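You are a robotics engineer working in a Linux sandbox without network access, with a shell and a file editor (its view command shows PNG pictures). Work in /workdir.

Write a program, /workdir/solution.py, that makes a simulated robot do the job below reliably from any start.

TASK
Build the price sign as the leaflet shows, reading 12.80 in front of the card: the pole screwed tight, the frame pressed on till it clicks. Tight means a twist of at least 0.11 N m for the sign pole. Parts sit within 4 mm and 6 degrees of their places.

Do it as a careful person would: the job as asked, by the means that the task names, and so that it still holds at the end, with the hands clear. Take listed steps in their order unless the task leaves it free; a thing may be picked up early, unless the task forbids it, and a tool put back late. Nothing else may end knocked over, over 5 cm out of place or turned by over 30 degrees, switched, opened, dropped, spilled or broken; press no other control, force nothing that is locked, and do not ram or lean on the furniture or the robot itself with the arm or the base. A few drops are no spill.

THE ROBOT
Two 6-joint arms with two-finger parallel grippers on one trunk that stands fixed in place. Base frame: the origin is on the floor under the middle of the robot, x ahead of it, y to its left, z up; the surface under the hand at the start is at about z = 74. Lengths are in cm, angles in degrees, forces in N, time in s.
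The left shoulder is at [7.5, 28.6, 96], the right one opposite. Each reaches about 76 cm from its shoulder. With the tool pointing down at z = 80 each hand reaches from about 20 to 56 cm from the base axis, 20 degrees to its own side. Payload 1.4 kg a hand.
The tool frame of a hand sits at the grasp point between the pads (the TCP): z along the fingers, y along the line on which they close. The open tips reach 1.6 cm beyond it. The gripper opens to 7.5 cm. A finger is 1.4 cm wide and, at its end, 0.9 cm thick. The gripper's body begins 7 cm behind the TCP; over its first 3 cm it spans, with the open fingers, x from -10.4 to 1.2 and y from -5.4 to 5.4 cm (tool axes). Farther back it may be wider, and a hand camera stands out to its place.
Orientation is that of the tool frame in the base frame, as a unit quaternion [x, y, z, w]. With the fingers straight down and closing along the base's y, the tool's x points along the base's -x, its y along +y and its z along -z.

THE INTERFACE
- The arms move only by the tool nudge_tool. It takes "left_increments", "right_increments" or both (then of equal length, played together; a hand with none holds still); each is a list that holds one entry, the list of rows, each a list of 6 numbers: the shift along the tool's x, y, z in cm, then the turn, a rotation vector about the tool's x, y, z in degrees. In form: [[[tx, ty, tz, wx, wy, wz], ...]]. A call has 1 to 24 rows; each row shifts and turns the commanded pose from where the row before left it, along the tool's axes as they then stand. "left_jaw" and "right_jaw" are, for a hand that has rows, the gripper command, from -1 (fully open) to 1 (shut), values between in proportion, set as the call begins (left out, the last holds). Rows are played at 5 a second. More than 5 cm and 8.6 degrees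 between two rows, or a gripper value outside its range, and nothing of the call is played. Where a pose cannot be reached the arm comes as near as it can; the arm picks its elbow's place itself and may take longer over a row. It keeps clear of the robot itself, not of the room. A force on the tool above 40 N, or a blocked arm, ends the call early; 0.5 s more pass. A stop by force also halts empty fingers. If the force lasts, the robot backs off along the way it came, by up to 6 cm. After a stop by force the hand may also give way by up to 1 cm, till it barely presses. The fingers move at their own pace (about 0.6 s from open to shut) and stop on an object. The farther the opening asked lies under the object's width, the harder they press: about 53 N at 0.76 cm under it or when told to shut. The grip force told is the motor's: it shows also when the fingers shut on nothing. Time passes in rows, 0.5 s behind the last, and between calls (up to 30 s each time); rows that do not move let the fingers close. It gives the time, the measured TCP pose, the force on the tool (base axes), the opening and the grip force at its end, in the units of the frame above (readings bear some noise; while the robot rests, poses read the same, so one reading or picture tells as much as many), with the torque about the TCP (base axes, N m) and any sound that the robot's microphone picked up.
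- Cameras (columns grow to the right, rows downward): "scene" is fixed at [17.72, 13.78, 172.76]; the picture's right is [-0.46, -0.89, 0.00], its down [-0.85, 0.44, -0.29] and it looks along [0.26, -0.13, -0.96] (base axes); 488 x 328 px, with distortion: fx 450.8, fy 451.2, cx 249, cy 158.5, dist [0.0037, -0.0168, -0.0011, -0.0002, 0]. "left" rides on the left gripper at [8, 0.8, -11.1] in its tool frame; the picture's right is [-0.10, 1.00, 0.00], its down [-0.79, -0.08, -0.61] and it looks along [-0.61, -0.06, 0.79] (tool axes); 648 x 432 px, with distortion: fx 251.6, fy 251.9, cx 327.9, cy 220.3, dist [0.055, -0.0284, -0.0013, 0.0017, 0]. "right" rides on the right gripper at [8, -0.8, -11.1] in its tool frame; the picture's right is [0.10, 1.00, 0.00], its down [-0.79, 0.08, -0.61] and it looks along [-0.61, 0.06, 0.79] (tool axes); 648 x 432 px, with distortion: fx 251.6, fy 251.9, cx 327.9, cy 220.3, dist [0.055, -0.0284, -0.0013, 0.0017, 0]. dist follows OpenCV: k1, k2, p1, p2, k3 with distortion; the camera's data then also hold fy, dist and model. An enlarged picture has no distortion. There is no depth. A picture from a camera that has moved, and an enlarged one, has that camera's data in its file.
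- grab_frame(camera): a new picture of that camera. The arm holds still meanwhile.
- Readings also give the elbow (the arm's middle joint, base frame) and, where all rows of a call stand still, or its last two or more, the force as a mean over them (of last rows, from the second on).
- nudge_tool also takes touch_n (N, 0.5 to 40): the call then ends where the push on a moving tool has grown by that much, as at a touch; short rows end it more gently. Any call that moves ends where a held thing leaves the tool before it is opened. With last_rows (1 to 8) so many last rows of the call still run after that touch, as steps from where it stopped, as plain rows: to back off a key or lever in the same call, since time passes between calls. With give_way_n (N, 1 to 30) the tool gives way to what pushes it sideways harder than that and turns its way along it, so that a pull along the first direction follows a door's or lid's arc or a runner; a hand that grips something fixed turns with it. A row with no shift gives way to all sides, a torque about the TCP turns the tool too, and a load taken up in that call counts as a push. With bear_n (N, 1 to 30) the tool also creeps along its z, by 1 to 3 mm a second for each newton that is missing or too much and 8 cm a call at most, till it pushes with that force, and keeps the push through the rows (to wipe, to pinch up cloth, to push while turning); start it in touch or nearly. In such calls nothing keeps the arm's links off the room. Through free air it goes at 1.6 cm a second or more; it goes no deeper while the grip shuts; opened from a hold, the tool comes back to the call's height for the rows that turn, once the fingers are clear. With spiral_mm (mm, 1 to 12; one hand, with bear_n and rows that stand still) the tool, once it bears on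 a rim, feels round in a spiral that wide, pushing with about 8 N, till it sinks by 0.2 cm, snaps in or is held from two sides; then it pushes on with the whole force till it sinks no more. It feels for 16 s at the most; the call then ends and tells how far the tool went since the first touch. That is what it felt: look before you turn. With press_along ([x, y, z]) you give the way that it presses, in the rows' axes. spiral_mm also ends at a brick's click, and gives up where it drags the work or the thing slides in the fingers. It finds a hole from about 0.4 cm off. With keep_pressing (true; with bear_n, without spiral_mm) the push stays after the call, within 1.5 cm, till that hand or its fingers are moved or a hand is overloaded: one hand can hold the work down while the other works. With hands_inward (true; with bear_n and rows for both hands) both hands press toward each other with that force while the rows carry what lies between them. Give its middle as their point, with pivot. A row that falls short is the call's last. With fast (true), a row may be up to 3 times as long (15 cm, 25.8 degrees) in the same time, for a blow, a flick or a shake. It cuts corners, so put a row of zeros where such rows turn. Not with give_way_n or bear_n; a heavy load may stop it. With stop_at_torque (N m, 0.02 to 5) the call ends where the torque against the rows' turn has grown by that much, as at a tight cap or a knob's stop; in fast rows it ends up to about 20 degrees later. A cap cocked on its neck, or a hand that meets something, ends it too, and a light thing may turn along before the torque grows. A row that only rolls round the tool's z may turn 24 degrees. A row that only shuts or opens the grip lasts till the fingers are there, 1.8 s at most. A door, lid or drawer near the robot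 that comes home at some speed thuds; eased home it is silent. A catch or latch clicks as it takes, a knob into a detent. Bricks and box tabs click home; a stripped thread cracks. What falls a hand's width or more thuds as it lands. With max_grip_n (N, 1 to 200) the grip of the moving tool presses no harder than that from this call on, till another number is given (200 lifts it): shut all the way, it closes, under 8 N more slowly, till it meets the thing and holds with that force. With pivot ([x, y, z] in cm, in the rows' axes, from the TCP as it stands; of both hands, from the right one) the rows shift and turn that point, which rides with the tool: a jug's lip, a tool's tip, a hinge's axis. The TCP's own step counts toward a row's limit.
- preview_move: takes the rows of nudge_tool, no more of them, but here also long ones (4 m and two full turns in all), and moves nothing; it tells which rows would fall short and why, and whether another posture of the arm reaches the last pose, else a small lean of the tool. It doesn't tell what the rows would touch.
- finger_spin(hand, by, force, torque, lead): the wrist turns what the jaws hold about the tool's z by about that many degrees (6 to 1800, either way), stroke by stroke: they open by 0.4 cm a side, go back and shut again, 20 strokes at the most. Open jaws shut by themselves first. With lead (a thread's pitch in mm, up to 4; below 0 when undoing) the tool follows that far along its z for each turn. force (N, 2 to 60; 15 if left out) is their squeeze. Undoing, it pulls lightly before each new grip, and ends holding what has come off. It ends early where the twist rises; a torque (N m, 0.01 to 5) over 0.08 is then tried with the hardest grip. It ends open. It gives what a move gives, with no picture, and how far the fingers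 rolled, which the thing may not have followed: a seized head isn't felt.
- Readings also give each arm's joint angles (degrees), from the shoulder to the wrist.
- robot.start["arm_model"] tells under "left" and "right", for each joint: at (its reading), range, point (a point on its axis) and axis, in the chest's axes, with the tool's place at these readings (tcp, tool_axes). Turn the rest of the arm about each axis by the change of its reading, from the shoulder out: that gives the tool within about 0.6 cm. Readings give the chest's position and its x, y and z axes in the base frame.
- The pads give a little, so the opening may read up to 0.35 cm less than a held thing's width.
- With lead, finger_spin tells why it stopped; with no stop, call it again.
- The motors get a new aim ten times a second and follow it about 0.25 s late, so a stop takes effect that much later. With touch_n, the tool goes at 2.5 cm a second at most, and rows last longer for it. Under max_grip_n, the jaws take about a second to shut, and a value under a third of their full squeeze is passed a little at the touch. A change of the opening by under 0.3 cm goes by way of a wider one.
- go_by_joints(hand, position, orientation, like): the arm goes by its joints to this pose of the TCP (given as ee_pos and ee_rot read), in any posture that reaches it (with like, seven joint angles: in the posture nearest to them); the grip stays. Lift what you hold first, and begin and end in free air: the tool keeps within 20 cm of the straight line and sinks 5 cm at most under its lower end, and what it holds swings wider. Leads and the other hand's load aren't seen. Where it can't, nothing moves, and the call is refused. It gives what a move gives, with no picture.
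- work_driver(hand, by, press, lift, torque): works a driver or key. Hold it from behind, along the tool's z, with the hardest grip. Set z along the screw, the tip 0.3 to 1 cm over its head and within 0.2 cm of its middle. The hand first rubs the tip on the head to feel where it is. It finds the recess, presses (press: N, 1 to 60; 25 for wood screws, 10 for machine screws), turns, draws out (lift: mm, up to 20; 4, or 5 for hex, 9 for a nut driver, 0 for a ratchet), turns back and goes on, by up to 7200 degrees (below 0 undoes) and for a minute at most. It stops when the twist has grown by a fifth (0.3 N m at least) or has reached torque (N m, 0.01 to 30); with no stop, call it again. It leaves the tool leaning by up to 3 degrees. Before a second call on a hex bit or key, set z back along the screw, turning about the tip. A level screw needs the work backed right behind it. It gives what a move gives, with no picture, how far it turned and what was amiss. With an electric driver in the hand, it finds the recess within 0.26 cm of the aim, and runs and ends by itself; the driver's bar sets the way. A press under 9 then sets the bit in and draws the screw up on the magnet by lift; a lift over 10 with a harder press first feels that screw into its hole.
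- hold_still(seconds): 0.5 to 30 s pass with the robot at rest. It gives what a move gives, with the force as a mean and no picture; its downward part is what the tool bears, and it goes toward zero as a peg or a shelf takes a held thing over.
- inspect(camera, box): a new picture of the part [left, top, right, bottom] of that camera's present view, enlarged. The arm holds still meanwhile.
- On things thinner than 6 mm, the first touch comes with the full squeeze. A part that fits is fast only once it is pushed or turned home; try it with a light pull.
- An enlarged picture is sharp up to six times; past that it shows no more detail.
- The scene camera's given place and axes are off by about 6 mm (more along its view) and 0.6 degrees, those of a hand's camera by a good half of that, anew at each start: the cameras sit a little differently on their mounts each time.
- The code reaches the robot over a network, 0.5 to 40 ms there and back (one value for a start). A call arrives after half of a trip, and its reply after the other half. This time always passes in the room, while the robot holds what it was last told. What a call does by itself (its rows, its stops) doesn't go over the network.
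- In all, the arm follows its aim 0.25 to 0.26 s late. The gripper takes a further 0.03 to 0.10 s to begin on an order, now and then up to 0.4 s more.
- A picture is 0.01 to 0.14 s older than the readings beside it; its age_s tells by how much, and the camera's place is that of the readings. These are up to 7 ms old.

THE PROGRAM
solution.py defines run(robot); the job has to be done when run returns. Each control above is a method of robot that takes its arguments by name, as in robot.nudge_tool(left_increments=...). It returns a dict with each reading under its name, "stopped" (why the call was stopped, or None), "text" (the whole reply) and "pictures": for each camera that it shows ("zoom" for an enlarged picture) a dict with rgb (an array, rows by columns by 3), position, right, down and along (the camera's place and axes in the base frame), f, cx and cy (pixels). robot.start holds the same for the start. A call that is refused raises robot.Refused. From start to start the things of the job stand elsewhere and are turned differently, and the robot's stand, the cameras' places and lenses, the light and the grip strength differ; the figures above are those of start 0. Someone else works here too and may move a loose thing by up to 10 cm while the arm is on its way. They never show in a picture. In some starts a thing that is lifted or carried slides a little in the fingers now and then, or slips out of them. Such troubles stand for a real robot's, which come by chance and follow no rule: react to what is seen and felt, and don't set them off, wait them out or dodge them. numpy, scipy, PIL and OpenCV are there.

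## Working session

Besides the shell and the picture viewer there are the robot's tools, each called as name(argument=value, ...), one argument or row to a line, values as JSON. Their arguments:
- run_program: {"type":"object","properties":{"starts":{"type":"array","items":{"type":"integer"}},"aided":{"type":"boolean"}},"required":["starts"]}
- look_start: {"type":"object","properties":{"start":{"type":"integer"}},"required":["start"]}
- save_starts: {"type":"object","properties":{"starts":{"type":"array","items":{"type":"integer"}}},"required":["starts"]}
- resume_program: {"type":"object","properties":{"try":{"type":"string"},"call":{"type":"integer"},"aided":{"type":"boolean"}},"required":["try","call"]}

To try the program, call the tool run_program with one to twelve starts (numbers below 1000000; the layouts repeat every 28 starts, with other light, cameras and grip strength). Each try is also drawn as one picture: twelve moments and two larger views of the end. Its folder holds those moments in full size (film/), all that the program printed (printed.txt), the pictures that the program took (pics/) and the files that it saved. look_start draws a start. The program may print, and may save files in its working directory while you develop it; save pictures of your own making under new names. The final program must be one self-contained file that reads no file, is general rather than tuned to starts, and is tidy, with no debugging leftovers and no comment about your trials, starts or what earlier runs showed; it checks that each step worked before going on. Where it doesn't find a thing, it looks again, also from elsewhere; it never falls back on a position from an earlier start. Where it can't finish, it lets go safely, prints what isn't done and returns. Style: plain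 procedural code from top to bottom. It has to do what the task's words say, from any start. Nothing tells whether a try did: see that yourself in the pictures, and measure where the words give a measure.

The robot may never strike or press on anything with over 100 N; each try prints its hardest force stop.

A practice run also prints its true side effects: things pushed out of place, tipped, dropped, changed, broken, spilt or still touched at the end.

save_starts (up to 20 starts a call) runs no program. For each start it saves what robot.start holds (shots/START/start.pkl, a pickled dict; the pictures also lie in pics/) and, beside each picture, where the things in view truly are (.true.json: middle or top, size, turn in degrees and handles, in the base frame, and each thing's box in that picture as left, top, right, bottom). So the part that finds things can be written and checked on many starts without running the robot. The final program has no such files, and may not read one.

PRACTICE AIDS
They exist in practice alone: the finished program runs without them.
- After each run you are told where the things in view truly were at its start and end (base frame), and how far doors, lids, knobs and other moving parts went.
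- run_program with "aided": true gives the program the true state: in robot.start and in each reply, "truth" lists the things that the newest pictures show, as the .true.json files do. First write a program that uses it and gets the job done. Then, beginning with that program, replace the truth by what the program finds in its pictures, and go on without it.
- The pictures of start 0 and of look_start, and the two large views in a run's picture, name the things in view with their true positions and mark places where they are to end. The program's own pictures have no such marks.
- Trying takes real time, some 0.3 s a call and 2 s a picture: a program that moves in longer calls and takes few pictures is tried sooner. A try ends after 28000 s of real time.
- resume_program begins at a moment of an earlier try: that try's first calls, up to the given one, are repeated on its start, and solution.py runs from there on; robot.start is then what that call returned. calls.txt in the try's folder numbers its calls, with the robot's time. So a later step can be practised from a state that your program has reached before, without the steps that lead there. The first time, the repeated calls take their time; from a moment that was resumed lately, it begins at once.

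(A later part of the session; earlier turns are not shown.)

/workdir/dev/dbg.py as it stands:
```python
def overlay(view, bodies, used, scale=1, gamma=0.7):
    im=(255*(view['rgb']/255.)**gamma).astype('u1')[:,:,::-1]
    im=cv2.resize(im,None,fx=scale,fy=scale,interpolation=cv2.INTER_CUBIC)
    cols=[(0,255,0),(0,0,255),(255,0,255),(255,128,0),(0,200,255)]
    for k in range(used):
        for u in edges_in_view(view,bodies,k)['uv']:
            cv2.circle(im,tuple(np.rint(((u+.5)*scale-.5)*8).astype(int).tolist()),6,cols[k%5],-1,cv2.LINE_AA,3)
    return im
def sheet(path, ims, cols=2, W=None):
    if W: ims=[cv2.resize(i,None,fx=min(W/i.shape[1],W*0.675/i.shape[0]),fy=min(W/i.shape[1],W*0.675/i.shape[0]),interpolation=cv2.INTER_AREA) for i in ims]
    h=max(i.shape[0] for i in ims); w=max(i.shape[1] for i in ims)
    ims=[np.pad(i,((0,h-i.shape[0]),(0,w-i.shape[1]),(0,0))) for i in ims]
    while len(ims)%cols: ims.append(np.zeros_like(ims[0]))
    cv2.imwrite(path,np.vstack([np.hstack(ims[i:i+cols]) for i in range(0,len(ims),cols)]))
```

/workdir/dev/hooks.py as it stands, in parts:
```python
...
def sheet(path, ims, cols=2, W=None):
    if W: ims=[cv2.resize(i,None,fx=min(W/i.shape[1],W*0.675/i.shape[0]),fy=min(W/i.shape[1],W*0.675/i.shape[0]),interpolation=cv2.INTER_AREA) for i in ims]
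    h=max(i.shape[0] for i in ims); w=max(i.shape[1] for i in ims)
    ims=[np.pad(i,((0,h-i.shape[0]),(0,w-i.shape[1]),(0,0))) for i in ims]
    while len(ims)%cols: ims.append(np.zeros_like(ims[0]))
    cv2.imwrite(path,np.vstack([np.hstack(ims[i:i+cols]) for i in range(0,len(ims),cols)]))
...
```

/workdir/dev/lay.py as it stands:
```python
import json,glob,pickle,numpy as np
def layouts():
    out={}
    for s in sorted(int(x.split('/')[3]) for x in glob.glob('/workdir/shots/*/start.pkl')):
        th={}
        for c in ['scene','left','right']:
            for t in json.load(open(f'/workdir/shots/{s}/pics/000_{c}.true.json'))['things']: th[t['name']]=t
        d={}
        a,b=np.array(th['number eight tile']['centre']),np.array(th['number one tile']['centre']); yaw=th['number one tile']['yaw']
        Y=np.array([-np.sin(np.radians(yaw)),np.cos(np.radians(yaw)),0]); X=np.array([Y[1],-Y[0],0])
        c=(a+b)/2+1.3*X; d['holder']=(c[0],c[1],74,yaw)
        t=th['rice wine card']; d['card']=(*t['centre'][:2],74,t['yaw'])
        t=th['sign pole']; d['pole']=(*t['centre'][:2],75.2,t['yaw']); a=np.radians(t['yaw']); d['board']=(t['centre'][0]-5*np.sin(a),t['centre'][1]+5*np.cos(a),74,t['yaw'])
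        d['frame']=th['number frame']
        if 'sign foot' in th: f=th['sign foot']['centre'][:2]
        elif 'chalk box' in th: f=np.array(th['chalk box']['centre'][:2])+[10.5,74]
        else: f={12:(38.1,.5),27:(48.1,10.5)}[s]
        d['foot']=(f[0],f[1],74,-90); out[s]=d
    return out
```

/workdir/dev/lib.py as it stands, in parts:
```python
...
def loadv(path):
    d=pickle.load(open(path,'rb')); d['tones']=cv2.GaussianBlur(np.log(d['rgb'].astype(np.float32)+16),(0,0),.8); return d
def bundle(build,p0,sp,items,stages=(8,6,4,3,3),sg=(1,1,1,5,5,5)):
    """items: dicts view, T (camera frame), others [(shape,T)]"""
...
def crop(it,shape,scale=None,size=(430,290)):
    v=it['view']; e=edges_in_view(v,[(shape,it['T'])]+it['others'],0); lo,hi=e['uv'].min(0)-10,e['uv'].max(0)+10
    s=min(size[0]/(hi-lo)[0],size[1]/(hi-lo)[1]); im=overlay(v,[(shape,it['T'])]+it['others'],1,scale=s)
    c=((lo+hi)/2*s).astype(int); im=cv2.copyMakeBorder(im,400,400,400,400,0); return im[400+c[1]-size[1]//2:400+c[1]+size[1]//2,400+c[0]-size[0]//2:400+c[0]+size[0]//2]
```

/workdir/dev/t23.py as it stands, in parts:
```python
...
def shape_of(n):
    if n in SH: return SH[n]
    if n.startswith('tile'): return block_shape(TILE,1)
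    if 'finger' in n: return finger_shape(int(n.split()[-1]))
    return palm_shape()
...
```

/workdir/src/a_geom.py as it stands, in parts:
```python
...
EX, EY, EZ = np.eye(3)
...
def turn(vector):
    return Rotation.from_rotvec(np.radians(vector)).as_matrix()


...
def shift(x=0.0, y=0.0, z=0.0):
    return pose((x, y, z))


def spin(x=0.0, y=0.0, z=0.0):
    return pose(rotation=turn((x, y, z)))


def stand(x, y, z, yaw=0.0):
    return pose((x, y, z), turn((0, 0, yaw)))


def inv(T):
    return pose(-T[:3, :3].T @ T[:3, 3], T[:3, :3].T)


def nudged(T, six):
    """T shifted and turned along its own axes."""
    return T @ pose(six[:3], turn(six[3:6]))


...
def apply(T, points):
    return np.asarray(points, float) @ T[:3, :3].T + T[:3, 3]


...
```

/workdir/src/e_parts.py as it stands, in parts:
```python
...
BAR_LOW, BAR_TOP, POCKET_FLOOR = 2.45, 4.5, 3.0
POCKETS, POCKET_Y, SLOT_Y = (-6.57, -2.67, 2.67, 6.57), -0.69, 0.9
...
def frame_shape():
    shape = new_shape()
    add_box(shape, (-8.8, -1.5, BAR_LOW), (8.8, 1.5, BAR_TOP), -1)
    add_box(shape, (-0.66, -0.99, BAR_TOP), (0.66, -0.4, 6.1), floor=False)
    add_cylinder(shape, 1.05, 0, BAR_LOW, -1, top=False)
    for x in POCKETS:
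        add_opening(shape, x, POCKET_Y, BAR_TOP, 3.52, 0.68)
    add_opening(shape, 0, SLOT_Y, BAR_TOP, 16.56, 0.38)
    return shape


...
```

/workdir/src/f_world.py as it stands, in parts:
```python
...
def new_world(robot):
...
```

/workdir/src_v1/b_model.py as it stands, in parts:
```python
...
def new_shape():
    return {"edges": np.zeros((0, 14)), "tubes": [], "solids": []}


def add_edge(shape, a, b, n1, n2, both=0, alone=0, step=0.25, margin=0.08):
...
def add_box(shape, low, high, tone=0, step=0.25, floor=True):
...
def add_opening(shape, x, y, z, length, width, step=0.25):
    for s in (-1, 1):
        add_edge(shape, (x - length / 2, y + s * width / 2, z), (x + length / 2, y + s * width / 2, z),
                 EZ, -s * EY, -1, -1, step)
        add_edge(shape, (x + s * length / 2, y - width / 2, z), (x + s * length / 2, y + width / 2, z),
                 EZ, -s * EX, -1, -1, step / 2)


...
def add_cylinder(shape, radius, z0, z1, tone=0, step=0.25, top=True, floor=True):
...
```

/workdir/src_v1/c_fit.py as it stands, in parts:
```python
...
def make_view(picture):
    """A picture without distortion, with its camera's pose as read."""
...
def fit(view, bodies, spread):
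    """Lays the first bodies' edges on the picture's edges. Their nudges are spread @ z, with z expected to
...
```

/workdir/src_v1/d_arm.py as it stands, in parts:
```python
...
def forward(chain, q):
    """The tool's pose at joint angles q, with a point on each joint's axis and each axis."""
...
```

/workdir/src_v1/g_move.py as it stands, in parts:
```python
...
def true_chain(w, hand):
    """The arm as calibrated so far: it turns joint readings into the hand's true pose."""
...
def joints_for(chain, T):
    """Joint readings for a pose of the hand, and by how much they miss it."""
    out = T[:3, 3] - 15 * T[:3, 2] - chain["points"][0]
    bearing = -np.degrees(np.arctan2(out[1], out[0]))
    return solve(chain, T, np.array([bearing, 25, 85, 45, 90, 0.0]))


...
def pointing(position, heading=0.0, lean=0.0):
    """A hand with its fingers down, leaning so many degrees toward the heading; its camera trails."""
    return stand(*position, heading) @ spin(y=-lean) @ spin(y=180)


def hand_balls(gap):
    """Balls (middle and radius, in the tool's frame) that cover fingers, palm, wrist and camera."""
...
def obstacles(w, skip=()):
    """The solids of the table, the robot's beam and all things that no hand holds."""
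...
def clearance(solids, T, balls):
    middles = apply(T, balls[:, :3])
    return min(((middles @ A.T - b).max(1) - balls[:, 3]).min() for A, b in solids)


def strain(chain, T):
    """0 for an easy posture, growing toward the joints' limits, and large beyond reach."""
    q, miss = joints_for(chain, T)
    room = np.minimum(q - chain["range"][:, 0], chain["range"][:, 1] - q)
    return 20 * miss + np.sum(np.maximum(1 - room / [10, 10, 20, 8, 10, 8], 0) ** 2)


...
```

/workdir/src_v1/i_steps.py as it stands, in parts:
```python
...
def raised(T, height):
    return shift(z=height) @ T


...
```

run_program(
  starts=[3,6,21,26,13],
)

```text
start 3: the program ran to its end; ended at 54 s after 46 calls; force stops 0; side effects: none; picture: runs/020_start3/film.png
truly, at the start (base frame, cm): number one tile middle [42.5, -18.4, 77.6], turned -120.0 degrees; number two tile middle [34.9, -17.0, 77.6], turned -120.0 degrees; number eight tile middle [42.8, -3.5, 77.6], turned -120.0 degrees; number zero tile middle [47.7, -9.4, 77.6], turned -120.0 degrees; rice wine card middle [57.7, -16.8, 80.5], turned -100.0 degrees; sign pole middle [44.4, 27.7, 80.4], turned -91.0 degrees; number frame middle [57.0, 27.4, 78.2], turned -127.0 degrees; display hook middle [39.4, -50.9, 78.7], turned -90.0 degrees; display hook middle [39.4, -45.5, 78.7], turned -90.0 degrees; chalk box middle [37.6, -63.5, 79.3], turned -95.0 degrees; display hook middle [39.4, -40.1, 78.7], turned -90.0 degrees; hook holder middle [41.4, -45.5, 76.8], turned -90.0 degrees; paper clip box middle [38.6, -72.5, 78.4], turned -87.0 degrees; counter rack middle [56.9, -65.5, 83.5], turned -90.0 degrees; crayon box middle [39.1, -81.5, 79.7], turned -84.0 degrees; folded t-shirt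 middle [34.0, 72.0, 77.1], turned -89.0 degrees
truly, at the end (base frame, cm): number one tile middle [42.5, -18.4, 77.6], turned -120.0 degrees; number two tile middle [34.9, -17.0, 77.6], turned -120.0 degrees; number eight tile middle [42.8, -3.5, 77.6], turned -120.0 degrees; number zero tile middle [47.7, -9.4, 77.6], turned -120.0 degrees; rice wine card middle [57.7, -16.8, 80.5], turned -100.0 degrees; sign pole middle [44.4, 27.7, 80.4], turned -91.0 degrees; number frame middle [57.0, 27.4, 78.2], turned -127.0 degrees; number three tile middle [40.2, -8.0, 77.6], turned -120.0 degrees; number five tile middle [37.6, -12.5, 77.6], turned -120.0 degrees; number nine tile middle [45.1, -13.9, 77.6], turned -120.0 degrees; tile holder middle [42.0, -12.1, 75.0], turned -120.0 degrees; card holder middle [57.8, -16.8, 75.2], turned -100.0 degrees; peg board middle [49.4, 27.6, 75.2], turned -91.0 degrees; sign foot middle [48.1, 10.5, 75.6], turned -90.0 degrees; display hook middle [39.4, -40.1, 78.7], turned -90.0 degrees; display hook middle [39.4, -45.5, 78.7], turned -90.0 degrees

start 6: the program ran to its end; ended at 53 s after 46 calls; force stops 0; side effects: none; picture: runs/020_start6/film.png
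truly, at the start (base frame, cm): number one tile middle [53.3, -18.8, 77.6], turned -94.0 degrees; number two tile middle [45.9, -20.8, 77.6], turned -94.0 degrees; number eight tile middle [47.1, -5.2, 77.6], turned -94.0 degrees; number zero tile middle [54.1, -8.4, 77.6], turned -94.0 degrees; rice wine card middle [62.7, -12.8, 80.5], turned -84.0 degrees; sign pole middle [41.8, 24.7, 80.4], turned -103.0 degrees; number frame middle [57.4, 20.4, 76.4], turned -170.0 degrees; peg board middle [46.7, 23.6, 75.2], turned -103.0 degrees; display hook middle [44.4, -45.1, 78.7], turned -90.0 degrees; sign foot middle [53.1, 5.5, 75.6], turned -90.0 degrees; display hook middle [44.4, -50.5, 78.7], turned -90.0 degrees; display hook middle [44.4, -55.9, 78.7], turned -90.0 degrees; number three tile middle [46.7, -10.4, 77.6], turned -94.0 degrees; hook holder middle [46.4, -50.5, 76.8], turned -90.0 degrees; chalk box middle [42.6, -68.5, 79.3], turned -95.0 degrees; number five tile middle [46.3, -15.6, 77.6], turned -94.0 degrees
truly, at the end (base frame, cm): number one tile middle [53.3, -18.8, 77.6], turned -94.0 degrees; number two tile middle [45.9, -20.8, 77.6], turned -94.0 degrees; number eight tile middle [47.1, -5.2, 77.6], turned -94.0 degrees; number zero tile middle [54.1, -8.4, 77.6], turned -94.0 degrees; rice wine card middle [62.7, -12.8, 80.5], turned -84.0 degrees; sign pole middle [41.8, 24.7, 80.4], turned -103.0 degrees; number frame middle [57.4, 20.4, 76.4], turned -170.0 degrees; number three tile middle [46.7, -10.4, 77.6], turned -94.0 degrees; number five tile middle [46.3, -15.6, 77.6], turned -94.0 degrees; number nine tile middle [53.7, -13.6, 77.6], turned -94.0 degrees; tile holder middle [50.1, -13.3, 75.0], turned -94.0 degrees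; card holder middle [62.8, -12.7, 75.2], turned -84.0 degrees; sign foot middle [53.1, 5.5, 75.6], turned -90.0 degrees; peg board middle [46.7, 23.6, 75.2], turned -103.0 degrees; display hook middle [44.4, -45.1, 78.7], turned -90.0 degrees; leaflet middle [78.2, 10.6, 87.3], turned -91.0 degrees

start 21: the program ran to its end; ended at 31 s after 29 calls; force stops 0; side effects: none; picture: runs/020_start21/film.png
truly, at the start (base frame, cm): number one tile middle [29.8, -25.3, 77.6], turned -95.0 degrees; number two tile middle [22.4, -27.3, 77.6], turned -95.0 degrees; number eight tile middle [23.6, -11.8, 77.6], turned -95.0 degrees; number zero tile middle [30.6, -14.9, 77.6], turned -95.0 degrees; rice wine card middle [42.9, -20.4, 80.5], turned -102.0 degrees; sign pole middle [22.2, 17.4, 80.4], turned -90.0 degrees; number frame middle [31.7, 17.4, 78.2], turned -90.0 degrees; number nine tile middle [30.2, -20.1, 77.6], turned -95.0 degrees; number five tile middle [22.8, -22.2, 77.6], turned -95.0 degrees; sign foot middle [33.1, 0.5, 75.6], turned -90.0 degrees; number three tile middle [23.2, -17.0, 77.6], turned -95.0 degrees; tile holder middle [26.6, -19.8, 75.0], turned -95.0 degrees; peg board middle [27.2, 17.4, 75.2], turned -90.0 degrees; card holder middle [43.0, -20.4, 75.2], turned -102.0 degrees; display hook middle [24.4, -50.1, 78.7], turned -90.0 degrees; display hook middle [24.4, -55.5, 78.7], turned -90.0 degrees
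truly, at the end (base frame, cm): number one tile middle [29.8, -25.3, 77.6], turned -95.0 degrees; number two tile middle [22.4, -27.3, 77.6], turned -95.0 degrees; number eight tile middle [23.6, -11.8, 77.6], turned -95.0 degrees; number zero tile middle [30.6, -14.9, 77.6], turned -95.0 degrees; rice wine card middle [42.9, -20.4, 80.5], turned -102.0 degrees; sign pole middle [22.2, 17.4, 80.4], turned -90.0 degrees; number frame middle [31.7, 17.4, 78.2], turned -90.0 degrees; peg board middle [27.2, 17.4, 75.2], turned -90.0 degrees; number nine tile middle [30.2, -20.1, 77.6], turned -95.0 degrees; number five tile middle [22.8, -22.2, 77.6], turned -95.0 degrees; sign foot middle [33.1, 0.5, 75.6], turned -90.0 degrees; display hook middle [24.4, -50.1, 78.7], turned -90.0 degrees; tile holder middle [26.6, -19.8, 75.0], turned -95.0 degrees; number three tile middle [23.2, -17.0, 77.6], turned -95.0 degrees; card holder middle [43.0, -20.4, 75.2], turned -102.0 degrees; display hook middle [24.4, -55.5, 78.7], turned -90.0 degrees
Traceback (most recent call last):
  File "solution.py", line 1289, in run
    try: main(Spy(robot))
         ~~~~^^^^^^^^^^^^
  File "solution.py", line 1296, in main
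    R=where(w,'rack'); b=bearing(w,'right',R[:3,3])
  File "solution.py", line 484, in where
    return traced(w, name)[0]
           ~~~~~~^^^^^^^^^
  File "solution.py", line 470, in traced
    node = w["nodes"][name]
           ~~~~~~~~~~^^^^^^
KeyError: 'rack'

start 26: the program ran to its end; ended at 57 s after 48 calls; force stops 0; side effects: none; picture: runs/020_start26/film.png
truly, at the start (base frame, cm): number one tile middle [51.9, -35.5, 77.6], turned -88.0 degrees; number two tile middle [44.8, -38.3, 77.6], turned -88.0 degrees; number eight tile middle [44.2, -22.8, 77.6], turned -88.0 degrees; number zero tile middle [51.5, -25.1, 77.6], turned -88.0 degrees; rice wine card middle [60.5, -22.4, 80.5], turned -87.0 degrees; sign pole middle [50.4, 13.6, 80.4], turned -88.0 degrees; number frame middle [59.9, 14.0, 78.2], turned -88.0 degrees; folded t-shirt middle [34.0, 57.0, 77.1], turned -89.0 degrees; display hook middle [39.4, -55.1, 78.7], turned -90.0 degrees; folded t-shirt middle [35.0, 57.4, 75.0], turned -91.0 degrees; display hook middle [39.4, -60.5, 78.7], turned -90.0 degrees; hook holder middle [41.4, -60.5, 76.8], turned -90.0 degrees; display hook middle [39.4, -65.9, 78.7], turned -90.0 degrees; number five tile middle [44.6, -33.1, 77.6], turned -88.0 degrees; number three tile middle [44.4, -28.0, 77.6], turned -88.0 degrees; chalk box middle [37.6, -78.5, 79.3], turned -95.0 degrees
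truly, at the end (base frame, cm): number one tile middle [51.9, -35.5, 77.6], turned -88.0 degrees; number two tile middle [44.8, -38.3, 77.6], turned -88.0 degrees; number eight tile middle [44.2, -22.8, 77.6], turned -88.0 degrees; number zero tile middle [51.5, -25.1, 77.6], turned -88.0 degrees; rice wine card middle [60.5, -22.4, 80.5], turned -87.0 degrees; sign pole middle [50.4, 13.6, 80.4], turned -88.0 degrees; number frame middle [59.9, 14.0, 78.2], turned -88.0 degrees; number three tile middle [44.4, -28.0, 77.6], turned -88.0 degrees; number five tile middle [44.6, -33.1, 77.6], turned -88.0 degrees; number nine tile middle [51.7, -30.3, 77.6], turned -88.0 degrees; tile holder middle [48.1, -30.4, 75.0], turned -88.0 degrees; card holder middle [60.6, -22.4, 75.2], turned -87.0 degrees; display hook middle [39.4, -55.1, 78.7], turned -90.0 degrees; sign foot middle [48.1, -4.5, 75.6], turned -90.0 degrees; folded t-shirt middle [34.0, 57.0, 77.1], turned -89.0 degrees; display hook middle [39.4, -60.5, 78.7], turned -90.0 degrees

start 13: the program ran to its end; ended at 49 s after 42 calls; force stops 0; side effects: none; picture: runs/020_start13/film.png
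truly, at the start (base frame, cm): number one tile middle [43.3, -15.0, 77.6], turned -98.0 degrees; number two tile middle [35.9, -16.6, 77.6], turned -98.0 degrees; number eight tile middle [38.0, -1.1, 77.6], turned -98.0 degrees; number zero tile middle [44.8, -4.7, 77.6], turned -98.0 degrees; rice wine card middle [54.2, -2.1, 80.5], turned -97.0 degrees; sign pole middle [40.2, 28.2, 80.4], turned -76.0 degrees; number frame middle [58.0, 34.2, 75.5], turned -84.0 degrees; number five tile middle [36.6, -11.4, 77.6], turned -98.0 degrees; number three tile middle [37.3, -6.3, 77.6], turned -98.0 degrees; number nine tile middle [44.0, -9.8, 77.6], turned -98.0 degrees; tile holder middle [40.5, -9.3, 75.0], turned -98.0 degrees; peg board middle [45.1, 29.4, 75.2], turned -76.0 degrees; sign foot middle [43.1, 10.5, 75.6], turned -90.0 degrees; card holder middle [54.3, -2.1, 75.2], turned -97.0 degrees; display hook middle [34.4, -40.1, 78.7], turned -90.0 degrees; display hook middle [34.4, -45.5, 78.7], turned -90.0 degrees
truly, at the end (base frame, cm): number one tile middle [43.3, -15.0, 77.6], turned -98.0 degrees; number two tile middle [35.9, -16.6, 77.6], turned -98.0 degrees; number eight tile middle [38.0, -1.1, 77.6], turned -98.0 degrees; number zero tile middle [44.8, -4.7, 77.6], turned -98.0 degrees; rice wine card middle [54.2, -2.1, 80.5], turned -97.0 degrees; sign pole middle [40.2, 28.2, 80.4], turned -76.0 degrees; number frame middle [58.0, 34.2, 75.5], turned -84.0 degrees; number three tile middle [37.3, -6.3, 77.6], turned -98.0 degrees; number five tile middle [36.6, -11.4, 77.6], turned -98.0 degrees; number nine tile middle [44.0, -9.8, 77.6], turned -98.0 degrees; tile holder middle [40.5, -9.3, 75.0], turned -98.0 degrees; peg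 board middle [45.1, 29.4, 75.2], turned -76.0 degrees; sign foot middle [43.1, 10.5, 75.6], turned -90.0 degrees; card holder middle [54.3, -2.1, 75.2], turned -97.0 degrees; display hook middle [34.4, -40.1, 78.7], turned -90.0 degrees; display hook middle [34.4, -45.5, 78.7], turned -90.0 degrees
```

```bash
cd /workdir && cat > dev/lg.sh <<'E'
#!/bin/bash
# usage: dev/lg.sh run start 'grep-pattern' [width]  -> one compact line
grep -E -e "$3" /workdir/runs/$1_start$2/log.txt | sed 's/^\[[0-9]* [0-9]*\] *//' | tr -s ' ' | sed 's/\[ /[/g; s/ \]/]/g' | cut -c1-${4:-70} | tr '\n' ';'; echo
E
chmod +x dev/lg.sh; for s in 3 6 26 13; do echo "== $s"; dev/lg.sh 020 $s 'coarse|try' 200 | tr ';' '\n' | awk '$1=="coarse"{printf "C%s ",$NF} $1=="try"{printf "%s%s ",substr($2,1,2),$3}'; echo; dev/lg.sh 020 $s 'MISS|yaw'; done; echo == 21; dev/lg.sh 020 21 'coarse|try|MISS|obs' 60
python3 - <<'E'
import pickle,numpy as np,cv2
rows=[np.hstack([np.hstack(f) for f in pickle.load(open(f'/workdir/runs/020_start{s}/faces.pkl','rb'))]) for s in (3,6,26,13)]
cv2.imwrite('/workdir/pics/a.png',cv2.resize(np.clip(np.vstack(rows)*200+30,0,255).astype('u1'),None,fx=2,fy=2))
E
```

```text
== 3
C0.82 fo0.80 C0.81 bo0.78 po0.83 po0.40 C0.92 fr0.84 fr0.65 fr0.67 fr0.72 fr0.68 fr0.65 fr0.87 fr0.53 fr0.43 fr0.72 fr0.67 fr0.26 C0.84 fo0.82 C0.66 ra0.81 C0.72 ea0.81 
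MISSING None;foot [47.79 10.18 74.] yaw -90.0 up [0.06 0.03];board [49.31 27.46 73.99] yaw -91.4 up [-0.02 -0.02];pole [44.28 27.61 75.18] yaw -91.4 up [0.04 0.09];frame [57. 27.07 75.25] yaw -127.8 up [-0.34 0.07];rack [41.17 -12.56 74.] yaw -121.2 up [-0. -0.03];easel [56.98 -17.64 74.] yaw -101.4 up [-0.01 -0.01];
== 6
C0.70 fo0.88 C0.67 bo0.77 po0.85 po0.34 C0.85 fr0.34 fr0.46 fr0.74 fr0.70 fr0.68 fr0.70 fr0.30 fr0.35 fr0.76 fr0.51 fr0.59 fr0.69 C0.88 fo0.85 C0.65 ra0.81 C0.69 ea0.83 
MISSING None;foot [53.42 4.32 74.01] yaw -90.0 up [0.05 -0.];board [47.17 22.67 73.98] yaw -103.6 up [0. -0.03];pole [42.29 23.85 75.17] yaw -103.6 up [-0.27 0.16];frame [58.34 16.35 76.26] yaw -170.7 up [-8.98 56.52];rack [50.01 -14.67 74.02] yaw -95.2 up [-0.03 -0.07];easel [62.87 -14.34 73.99] yaw -84.8 up [-0.01 0.];
== 26
C0.95 fo0.81 C0.46 bo0.80 po0.75 po0.20 C0.91 fr0.84 fr0.73 fr0.62 fr0.76 fr0.74 fr0.52 fr0.85 fr0.49 fr0.35 fr0.64 fr0.57 fr0.30 C0.71 fo0.77 C0.69 ra0.79 C0.59 ea0.75 C0.50 ea0.35 C0.69 ea0.85 
MISSING None;foot [46.4 -4.17 73.98] yaw -90.0 up [0.08 -0.];board [53.93 14.3 74.01] yaw -88.3 up [-0.05 -0.01];pole [48.9 14.18 75.21] yaw -88.3 up [0.42 0.08];frame [58.5 14.43 75.27] yaw -88.4 up [0.16 -0.02];rack [46. -30.4 74.01] yaw -88.5 up [0.01 0.];easel [58.78 -22.47 74.] yaw -87.8 up [-0.02 0.];
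== 13
C0.93 fo0.80 C0.88 bo0.76 po0.81 po0.24 C0.93 fr0.43 fr0.47 fr0.60 fr0.88 fr0.86 fr0.56 fr0.30 fr0.28 fr0.79 fr0.42 fr0.40 fr0.79 C0.92 fo0.84 C0.70 ra0.83 C0.58 ea0.87 
MISSING None;foot [41.98 9.37 74.] yaw -90.0 up [0.04 0.02];board [44.02 28.4 73.99] yaw -76.8 up [0. -0.01];pole [39.12 27.26 75.19] yaw -76.8 up [-0.19 0.33];frame [54.01 32.68 75.59] yaw 97.2 up [56.83 7.11];rack [39.17 -10.71 74.] yaw -98.3 up [0. -0.05];easel [53.12 -3.5 74.] yaw -97.4 up [-0.01 -0.];
== 21
obs 1 l f847 lF-1=0.89 lF1=0.90 0.2s;obs 2 r f851 rF-1=0.89 rF1=0.78 0.2s;obs 3 l f252 0.0s;coarse dark 33.5 1.0 -90 0.82;try foot 0.79 show 1.00 [33.32 0.86 74.] -90 [-0. -0. 1.];obs 4 l f252 foot=0.72 0.1s;obs 5 l f252 foot=0.78 0.2s;obs 6 l f252 foot=0.77 0.1s;obs 7 l f252 foot=0.64 0.1s;coarse wood 27.5 18.0 -90.0 0.54;coarse wood 22.5 17.5 -90.0 0.43;try board 0.65 show 0.98 [27.06 17.78 74.01] -89 [0. 0. 1.];try board 0.67 show 1.00 [23.14 17.59 74.] -89 [-0. 0. 1.];obs 8 l f252 foot=0.85 board=0.59 0.1s;obs 9 l f252 foot=0.73 board=0.59 0.1s;try pole 0.16 show 1.00 [18.29 17.52 75.2] -89 [0.01 0. 1.];try pole 0.45 show 1.00 [28.2 17.6 75.2] -89 [0. -0. 1.];obs 10 l f252 foot=0.84 board=0.74 0.2s;try pole 0.00 show 0.00 [18.18 17.5 75.2] -89 [-0. 0. 1.];try pole 0.49 show 1.00 [28.35 17.68 75.21] -89 [0.02 0.01 1;obs 11 l f252 foot=0.77 board=0.51 0.1s;try pole 0.12 show 1.00 [18.18 17.47 75.2] -89 [-0. -0. 1.];try pole 0.53 show 1.00 [28.31 17.58 75.21] -89 [0.02 -0.01 ;obs 12 l f252 foot=0.91 board=0.62 0.1s;try pole 0.13 show 1.00 [18.26 17.46 75.2] -89 [0.01 -0. 1.];try pole 0.45 show 0.70 [28.2 17.71 75.2] -89 [-0. 0.01 1.];obs 13 l f252 foot=0.81 board=0.67 0.1s;try pole 0.00 show 0.25 [18.2 17.48 75.2] -89 [-0. 0. 1.];try pole 0.41 show 1.00 [28.12 17.61 75.2] -89 [-0.01 -0. 1.;obs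 14 l f252 foot=0.84 board=0.60 0.2s;try pole 0.19 show 1.00 [18.21 17.48 75.2] -89 [0. 0. 1.];try pole 0.54 show 1.00 [28.06 17.63 75.2] -89 [-0.02 0. 1.];obs 15 l f252 foot=0.76 board=0.60 0.1s;try pole 0.15 show 1.00 [18.32 17.56 75.2] -89 [0.01 0.01 1.;try pole 0.48 show 1.00 [28.23 17.59 75.2] -89 [-0. -0.01 1.;MISSING pole; try: main(Spy(robot));
```

View /workdir/pics/a.png

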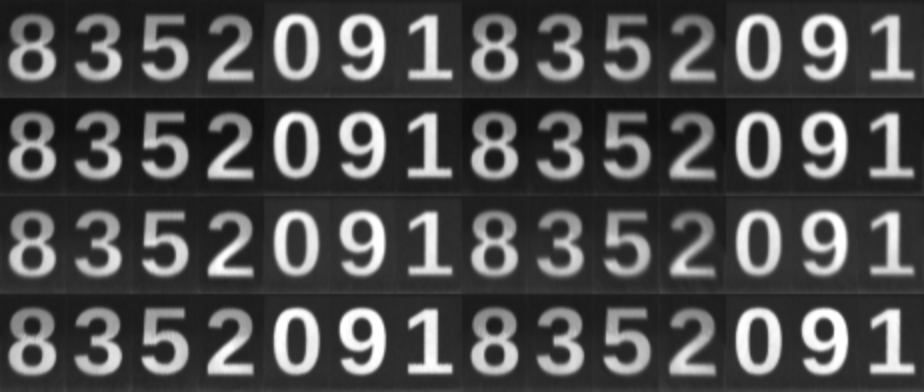

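```bash
cd /workdir && python3 - <<'E'
import pickle,numpy as np,cv2
F=np.array([f for s in (3,6,26,13) for f in pickle.load(open(f'runs/020_start{s}/faces.pkl','rb'))])
F=(F-np.median(F,axis=(2,3),keepdims=True)); F/=np.percentile(F,97,axis=(2,3),keepdims=True); M=F.mean(0)
G={}
for d,k in zip('1280',(6,3,0,4)):
    g=cv2.resize(M[k][5:44,3:30],(9,13),interpolation=cv2.INTER_AREA); G[d]=[''.join('.+#'[int(np.clip(round(v*2.2),0,2))] for v in r) for r in g]
rows=[' '.join(G[d][i] for d in '1280') for i in range(13)]
open('dev/glyphs.txt','w').write('\n'.join(rows)); print('\n'.join(rows))
for d in '1280':
    g=np.array([['.+#'.index(c) for c in r] for r in G[d]],np.float32); g=cv2.resize(g,None,fx=3,fy=3)
    S=np.array([[cv2.matchTemplate(f.astype(np.float32),g,cv2.TM_CCOEFF_NORMED).max() for f in v] for v in F]); print(d,S.min(0).round(2),S.max(0).round(2))
E
cat > dev/t27.py <<'E'
exec(open('dev/lib.py').read())
class R: pass
r=R(); r.start=pickle.load(open('shots/0/start.pkl','rb')); w=new_world(r); cl=true_chain(w,'left')
for x,y in ((33,.5),(38,10.5),(42,8)):
  for up in (90,-90):
    o=[]
    for h in range(-150,91,15):
        T=stand(x,y,89,h)@spin(y=90)@spin(z=0 if up>0 else 180)
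        s=max(strain(cl,raised(T,z)) for z in (0,3)); q=joints_for(cl,T)[0]; wr=apply(T,(-4.4,0,-18))
        if s<1: o.append('%d:%.1f(x%.0f)'%(h,s,wr[0]))
    print(x,y,'cam',np.round(T[:3,0]),'closing',np.round(T[:3,1]),o)
    o=[]
    for h in range(-150,91,15):
        T=stand(x,y,89,h)@spin(y=90)@spin(z=up)
        s=max(strain(cl,raised(T,z)) for z in (0,3)); wr=apply(T,(-4.4,0,-18))
        if s<1: o.append('%d:%.1f(x%.0f)'%(h,s,wr[0]))
    print(x,y,'   closing',np.round(T[:3,1]),o)
print(cl['range'].tolist())
E
python3 dev/t27.py | grep '   closing\|^\['
```

```text
......... ......... ......... ....+....
...###... ..+++++.. ..+++++.. ..####+..
.+####... .+++++++. .++..+++. .+#+++#+.
.++.##... .++...++. .++...++. .##...##.
....##... ......++. .++...#+. .##...##.
....##... .....+#+. ..##+##.. +##...##.
....##... ....##+.. .+##+##+. +##...##.
....##... ..+##+... .##...##. .##...##.
....##... ..##+.... +##...##+ .##...##.
...+##... .##+..... +##...##. .##+.+#+.
.#######+ +######+. .##++##+. .+#####..
.+++++++. .++##+++. ..+++++.. ...+++...
......... ......... ......... .........
1 [0.32 0.55 0.31 0.45 0.32 0.39 0.96] [0.36 0.57 0.33 0.48 0.34 0.4  0.97]
2 [0.49 0.58 0.32 0.93 0.33 0.42 0.46] [0.52 0.61 0.36 0.96 0.35 0.47 0.5 ]
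8 [0.92 0.72 0.71 0.5  0.65 0.61 0.26] [0.94 0.74 0.73 0.54 0.66 0.62 0.29]
0 [0.71 0.53 0.63 0.34 0.95 0.79 0.26] [0.75 0.56 0.65 0.4  0.95 0.81 0.29]
33 0.5    closing [-0. -0.  1.] []
33 0.5    closing [-0.  0. -1.] []
38 10.5    closing [-0. -0.  1.] []
38 10.5    closing [-0.  0. -1.] []
42 8    closing [-0. -0.  1.] []
42 8    closing [-0.  0. -1.] ['-90:0.7(x46)']
[[-145.0, 170.0], [-85.0, 115.0], [26.0, 172.0], [-85.0, 85.0], [5.0, 175.0], [-115.0, 115.0]]
```

```bash
cd /workdir && cat > dev/t27.py <<'E'
exec(open('dev/lib.py').read())
class R: pass
r=R(); r.start=pickle.load(open('shots/0/start.pkl','rb')); w=new_world(r); cl=true_chain(w,'left'); cr=true_chain(w,'right')
for c,hs in ((cl,(-120,-90,-60,-30,0,30)),):
 for x,y in ((33,.5),(40,8)):
  for h in hs:
    o=''
    for up in (90,-90):
        T=stand(x,y,90,h)@spin(y=90)@spin(z=up); q,m=joints_for(c,T); o+=' %s %.1f |'%(np.round(q).astype(int),m)
    print(x,y,h,o)
print(joints_for(cl,pointing((40,8,90),-30))); print(forward(cl,np.array([0,25,85,45,90,0.]))[1])
E
python3 dev/t27.py
```

```text
33 0.5 -120  [  23   32  114   75    5 -115] 33.1 | [ 24  78  36  85   5 -70] 19.1 |
33 0.5 -90  [ 30  42 158 -85  30 -90] 11.0 | [ 22  45 135 -85  22  90] 1.9 |
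33 0.5 -60  [ 49  40 172 -85  79 -90] 19.3 | [ 30  42 158 -85  60  90] 11.4 |
33 0.5 -30  [ 67  42 154 -85 127 -90] 9.3 | [ 50  40 172 -85 110  90] 19.3 |
33 0.5 0  [ 73  46 131 -85 163 -90] 0.9 | [ 68  42 154 -85 158  90] 8.8 |
33 0.5 30  [ 70  90  26  85 171  74] 22.3 | [ 72  47  98  85 175 115] 35.1 |
40 8 -120  [ 8 71 64 85 22 91] 16.8 | [ 12 102  26  85  17 -81] 27.7 |
40 8 -90  [ 10  43 145 -85  10 -91] 4.7 | [  8  49 123 -82   8  90] 0.0 |
40 8 -60  [ 24  41 167 -85  54 -90] 16.5 | [ 10  43 146 -85  40  90] 5.5 |
40 8 -30  [ 45  41 164 -85 105 -90] 14.6 | [ 24  41 167 -85  84  90] 16.7 |
40 8 0  [ 57  44 141 -85 147 -90] 3.8 | [ 45  41 163 -85 136  90] 14.4 |
40 8 30  [ 57  50 118 -78 175 -90] 1.0 | [ 57  43 141 -85 175  94] 1.9 |
(array([32.61, 42.13, 65.11, 72.75, 90.  ,  2.62]), 0.0010502407888096292)
[[  6.    30.    91.9 ]
 [  8.    30.    95.99]
 [ 19.16  29.99 119.91]
 [ 44.23  30.   117.18]
 [ 50.94  30.   112.14]
 [ 48.85  30.   107.27]]
```

```bash
cd /workdir
cat > dev/t28.py <<'E'
exec(open('dev/lib.py').read())
ims=[]
for s in (6,13,3):
    d=[loadv(p) for p in sorted(glob.glob(f'runs/020_start{s}/v*.pkl'))]; k=[i for i,v in enumerate(d) if v['camera'][0]=='l'][-1]
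    import os; f=sorted(glob.glob(f'runs/020_start{s}/pics/*zoom*.png')); print(f)
    ims.append(cv2.resize((255*(cv2.imread(f[2])/255)**.7).astype('u1'),(540,360)))
cv2.imwrite('pics/a.png',np.hstack(ims))
E
python3 dev/t28.py | cut -c1-200
```

```text
['runs/020_start6/pics/001_zoom.png', 'runs/020_start6/pics/002_zoom.png', 'runs/020_start6/pics/031_zoom.png', 'runs/020_start6/pics/050_zoom.png', 'runs/020_start6/pics/054_zoom.png']
['runs/020_start13/pics/001_zoom.png', 'runs/020_start13/pics/002_zoom.png', 'runs/020_start13/pics/026_zoom.png', 'runs/020_start13/pics/045_zoom.png', 'runs/020_start13/pics/049_zoom.png']
['runs/020_start3/pics/001_zoom.png', 'runs/020_start3/pics/002_zoom.png', 'runs/020_start3/pics/027_zoom.png', 'runs/020_start3/pics/049_zoom.png', 'runs/020_start3/pics/054_zoom.png']
```

View /workdir/pics/a.png

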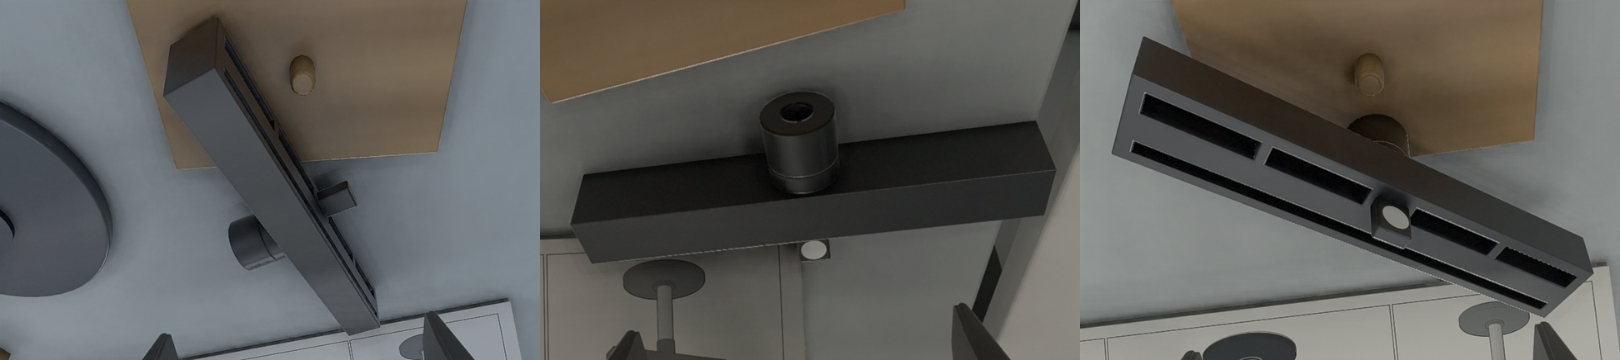

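```bash
cd /workdir && python3 - <<'E'
p='/workdir/src/e_parts.py'; s=open(p).read()
s=s.replace('''(0.66, -0.4, 6.1), floor=False)
    add_cylinder(shape, 1.05, 0, BAR_LOW, -1, top=False)
''','''(0.66, -0.4, 6.1), 0, 0.1, floor=False)
    add_cylinder(shape, 1.35, 0, BAR_LOW, 0, top=False)
    for angle in range(0, 360, 15):
        out, along = turn((0, angle, 0))[:, [0, 2]].T
        dot = np.array([0, -1.02, 5.4]) + 0.48 * out
        add_edge(shape, dot - 0.06 * along, dot + 0.06 * along, -EY, out, -1, -1, margin=0)
''')
open(p,'w').write(s)
E
cat > dev/t28.py <<'E'
exec(open('dev/t23.py').read().split("if __name__")[0])
items=[]
for s,k in ((6,2),(13,2),(3,2),(26,2)):
    d=[loadv(p) for p in sorted(glob.glob(f'runs/020_start{s}/v*.pkl'))]; wide=[v for v in d if v['camera'][0]=='l'][-1]
    f=sorted(glob.glob(f'runs/020_start{s}/pics/*zoom*.png'))[k]; j=json.load(open(f[:-4]+'.json')); j['rgb']=cv2.imread(f)[:,:,::-1]; v=make_view(j); T=wide['poses']['frame']
    oth=[(shape_of(k),U) for k,U in wide['poses'].items() if k!='frame']; best=[]
    mid=T@shift(z=3.5); ax=inv(wide['cam'])[:3,2]
    for name,U in (('same',T),('flipZ',T@spin(z=180)),('flipY',mid@spin(y=180)@shift(z=-3.5)),('flipX',mid@spin(x=180)@shift(z=-3.5))):
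        z,cov,m,a=fit(v,[(frame_shape(),U)]+oth,np.diag([.3,.3,.3,2,2,2])); best.append((m[0],name,nudged(U,np.array([.3,.3,.3,2,2,2])*z)))
    print(s,[(n,round(m,2)) for m,n,_ in best]); items.append(dict(view=v,T=max(best,key=lambda x:x[0])[2],others=oth))
def frame(p):
    s=new_shape(); add_box(s,(-8.8,-1.5,2.45),(8.8,1.5,4.5),-1); add_box(s,(-.66,-.99,4.5),(.66,-.4,6.1),0,.1,floor=False); add_cylinder(s,p[0],p[1],2.45,0,.1,top=False)
    for x in POCKETS: add_opening(s,x,POCKET_Y,4.5,3.52,.68)
    add_opening(s,0,.9,4.5,16.56,.38)
    for angle in range(0,360,15):
        out,along=turn((0,angle,0))[:,[0,2]].T; dot=np.array([0,p[2],p[3]])+p[4]*out; add_edge(s,dot-.06*along,dot+.06*along,-EY,out,-1,-1,margin=0)
    return s
p=bundle(frame,[1.35,0,-1.02,5.4,.48],[.2,.2,.1,.2,.1],items,stages=(10,6,4,3))
sheet('pics/a.png',[crop(i,frame(p),size=(480,330)) for i in items[:3]],3)
E
python3 dev/t28.py
```

```text
6 [('same', np.float64(0.76)), ('flipZ', np.float64(0.61)), ('flipY', np.float64(0.57)), ('flipX', np.float64(0.51))]
13 [('same', np.float64(0.83)), ('flipZ', np.float64(0.81)), ('flipY', np.float64(0.38)), ('flipX', np.float64(0.38))]
3 [('same', np.float64(0.85)), ('flipZ', np.float64(0.51)), ('flipY', np.float64(0.67)), ('flipX', np.float64(0.79))]
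26 [('same', np.float64(0.83)), ('flipZ', np.float64(0.48)), ('flipY', np.float64(0.63)), ('flipX', np.float64(0.73))]
10 match 0.847 rms 0.63 [1.275, 0.049, -1.05, 5.416, 0.513]
6 match 0.763 rms 0.54 [1.279, 0.048, -1.051, 5.415, 0.513]
4 match 0.766 rms 0.52 [1.279, 0.046, -1.05, 5.414, 0.513]
3 match 0.769 rms 0.51 [1.277, 0.043, -1.051, 5.415, 0.513]
sd [0.007, 0.012, 0.026, 0.037, 0.009]
```

View /workdir/pics/a.png

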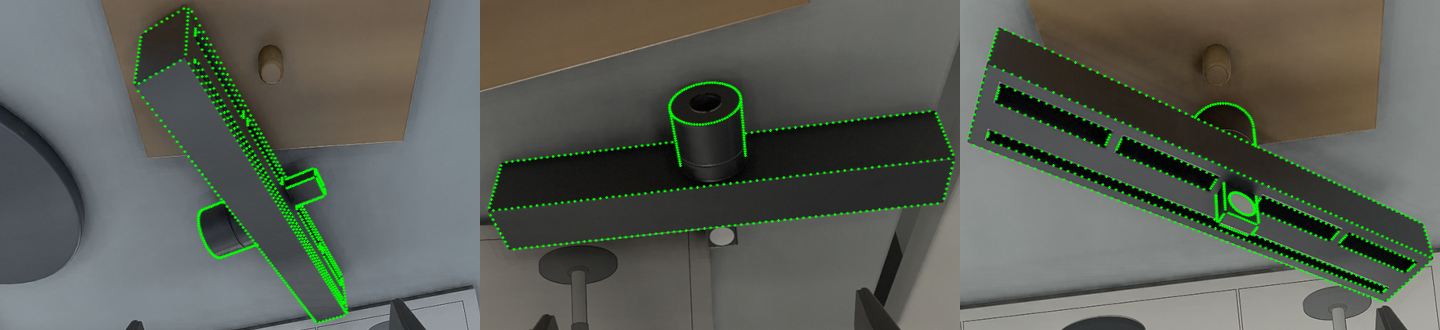

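```bash
cd /workdir && sed -i 's/add_cylinder(shape, 1.35, 0, BAR_LOW, 0, top=False)/add_cylinder(shape, 1.28, 0, BAR_LOW, top=False)/; s/np.array(\[0, -1.02, 5.4\]) + 0.48 \* out/np.array([0, -1.04, 5.41]) + 0.51 * out/' src/e_parts.py && cat > dev/t29.py <<'E'
import sys; sys.path.insert(0,'dev')
exec(open('dev/lib.py').read())
from lay import layouts
class R: pass
r=R(); r.start=pickle.load(open('shots/0/start.pkl','rb')); w=new_world(r); cl=true_chain(w,'left'); L=layouts(); solids=obstacles(w); balls=hand_balls(3)[4:]
balls=balls[balls[:,2]<-2]
for s,rolls in ((2,[-90]),(6,[-90]),(13,[-90]),(22,[-90]),(25,[-90,90])):
  f=L[s]['frame']
  for roll in ([90] if s==6 else rolls):
    T=stand(*f['centre'],f['yaw'])@spin(x=roll)@shift(z=-3.05); side=-np.sign(T[2,1]); o=[]
    for head in (90,-90):
        for beta in (20,30,40,50,60,70):
            G=pointing((0,-.7,5.35),head,beta*side*np.sign(head))@shift(z=-1.2)
            a=strain(cl,T@G); c=clearance(solids,T@G,balls)
            if a<1 and c>0:
                b=min((max(strain(cl,stand(40,7,z,y)@G) for z in (85.5,89)),y) for y in range(-180,180,15))
                o.append('%s%d:%.1f/%.1f/%.1f@%d'%('A' if side*head>0 else 'B',beta,a,c,*b))
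    print(s,f['centre'],f['yaw'],f['tilt'],'up',np.round(T[:2,2],1),'foot',L[s]['foot'][:2],'board',np.round(L[s]['board']),o)
E
python3 dev/t29.py
```

```text
2 [43.3, 29.9, 76.6] 135.0 80 up [-0.7 -0.7] foot (38.1, 10.5) board [ 34.  28.  74. -78.] ['A40:0.7/1.1/0.0@-45', 'A50:0.8/3.3/0.0@-180', 'B40:0.0/2.3/0.0@165', 'B50:0.0/4.9/0.0@-60', 'B60:0.0/5.6/0.0@165', 'B70:0.0/5.9/0.0@-60']
6 [57.4, 20.4, 76.4] -170.0 88 up [-0.2  1. ] foot (53.1, 5.5) board [  47.   24.   74. -103.] ['B40:0.0/0.7/0.0@-15', 'B50:0.0/3.3/0.0@120', 'B60:0.0/4.0/0.0@135', 'B70:0.0/4.3/0.0@-15', 'A50:0.0/1.7/0.0@45', 'A60:0.0/2.5/0.0@-15', 'A70:0.0/3.3/0.0@30']
13 [58.0, 34.2, 75.5] -84.0 90 up [1.  0.1] foot (43.1, 10.5) board [ 45.  29.  74. -76.] []
22 [47.5, 14.4, 76.5] 115.0 81 up [-0.9 -0.4] foot (38.1, 0.5) board [  38.   17.   74. -100.] ['B40:0.0/2.2/0.0@165', 'B50:0.0/4.8/0.0@-60', 'B60:0.0/5.5/0.0@165', 'B70:0.0/5.8/0.0@-60']
25 [49.3, 21.7, 75.5] -101.0 90 up [ 1.  -0.2] foot (38.1, 0.5) board [ 35.  24.  74. -96.] []
25 [49.3, 21.7, 75.5] -101.0 90 up [-1.   0.2] foot (38.1, 0.5) board [ 35.  24.  74. -96.] ['B50:0.0/2.4/0.0@120', 'B60:0.0/3.1/0.0@135', 'B70:0.0/3.4/0.0@-15']
```

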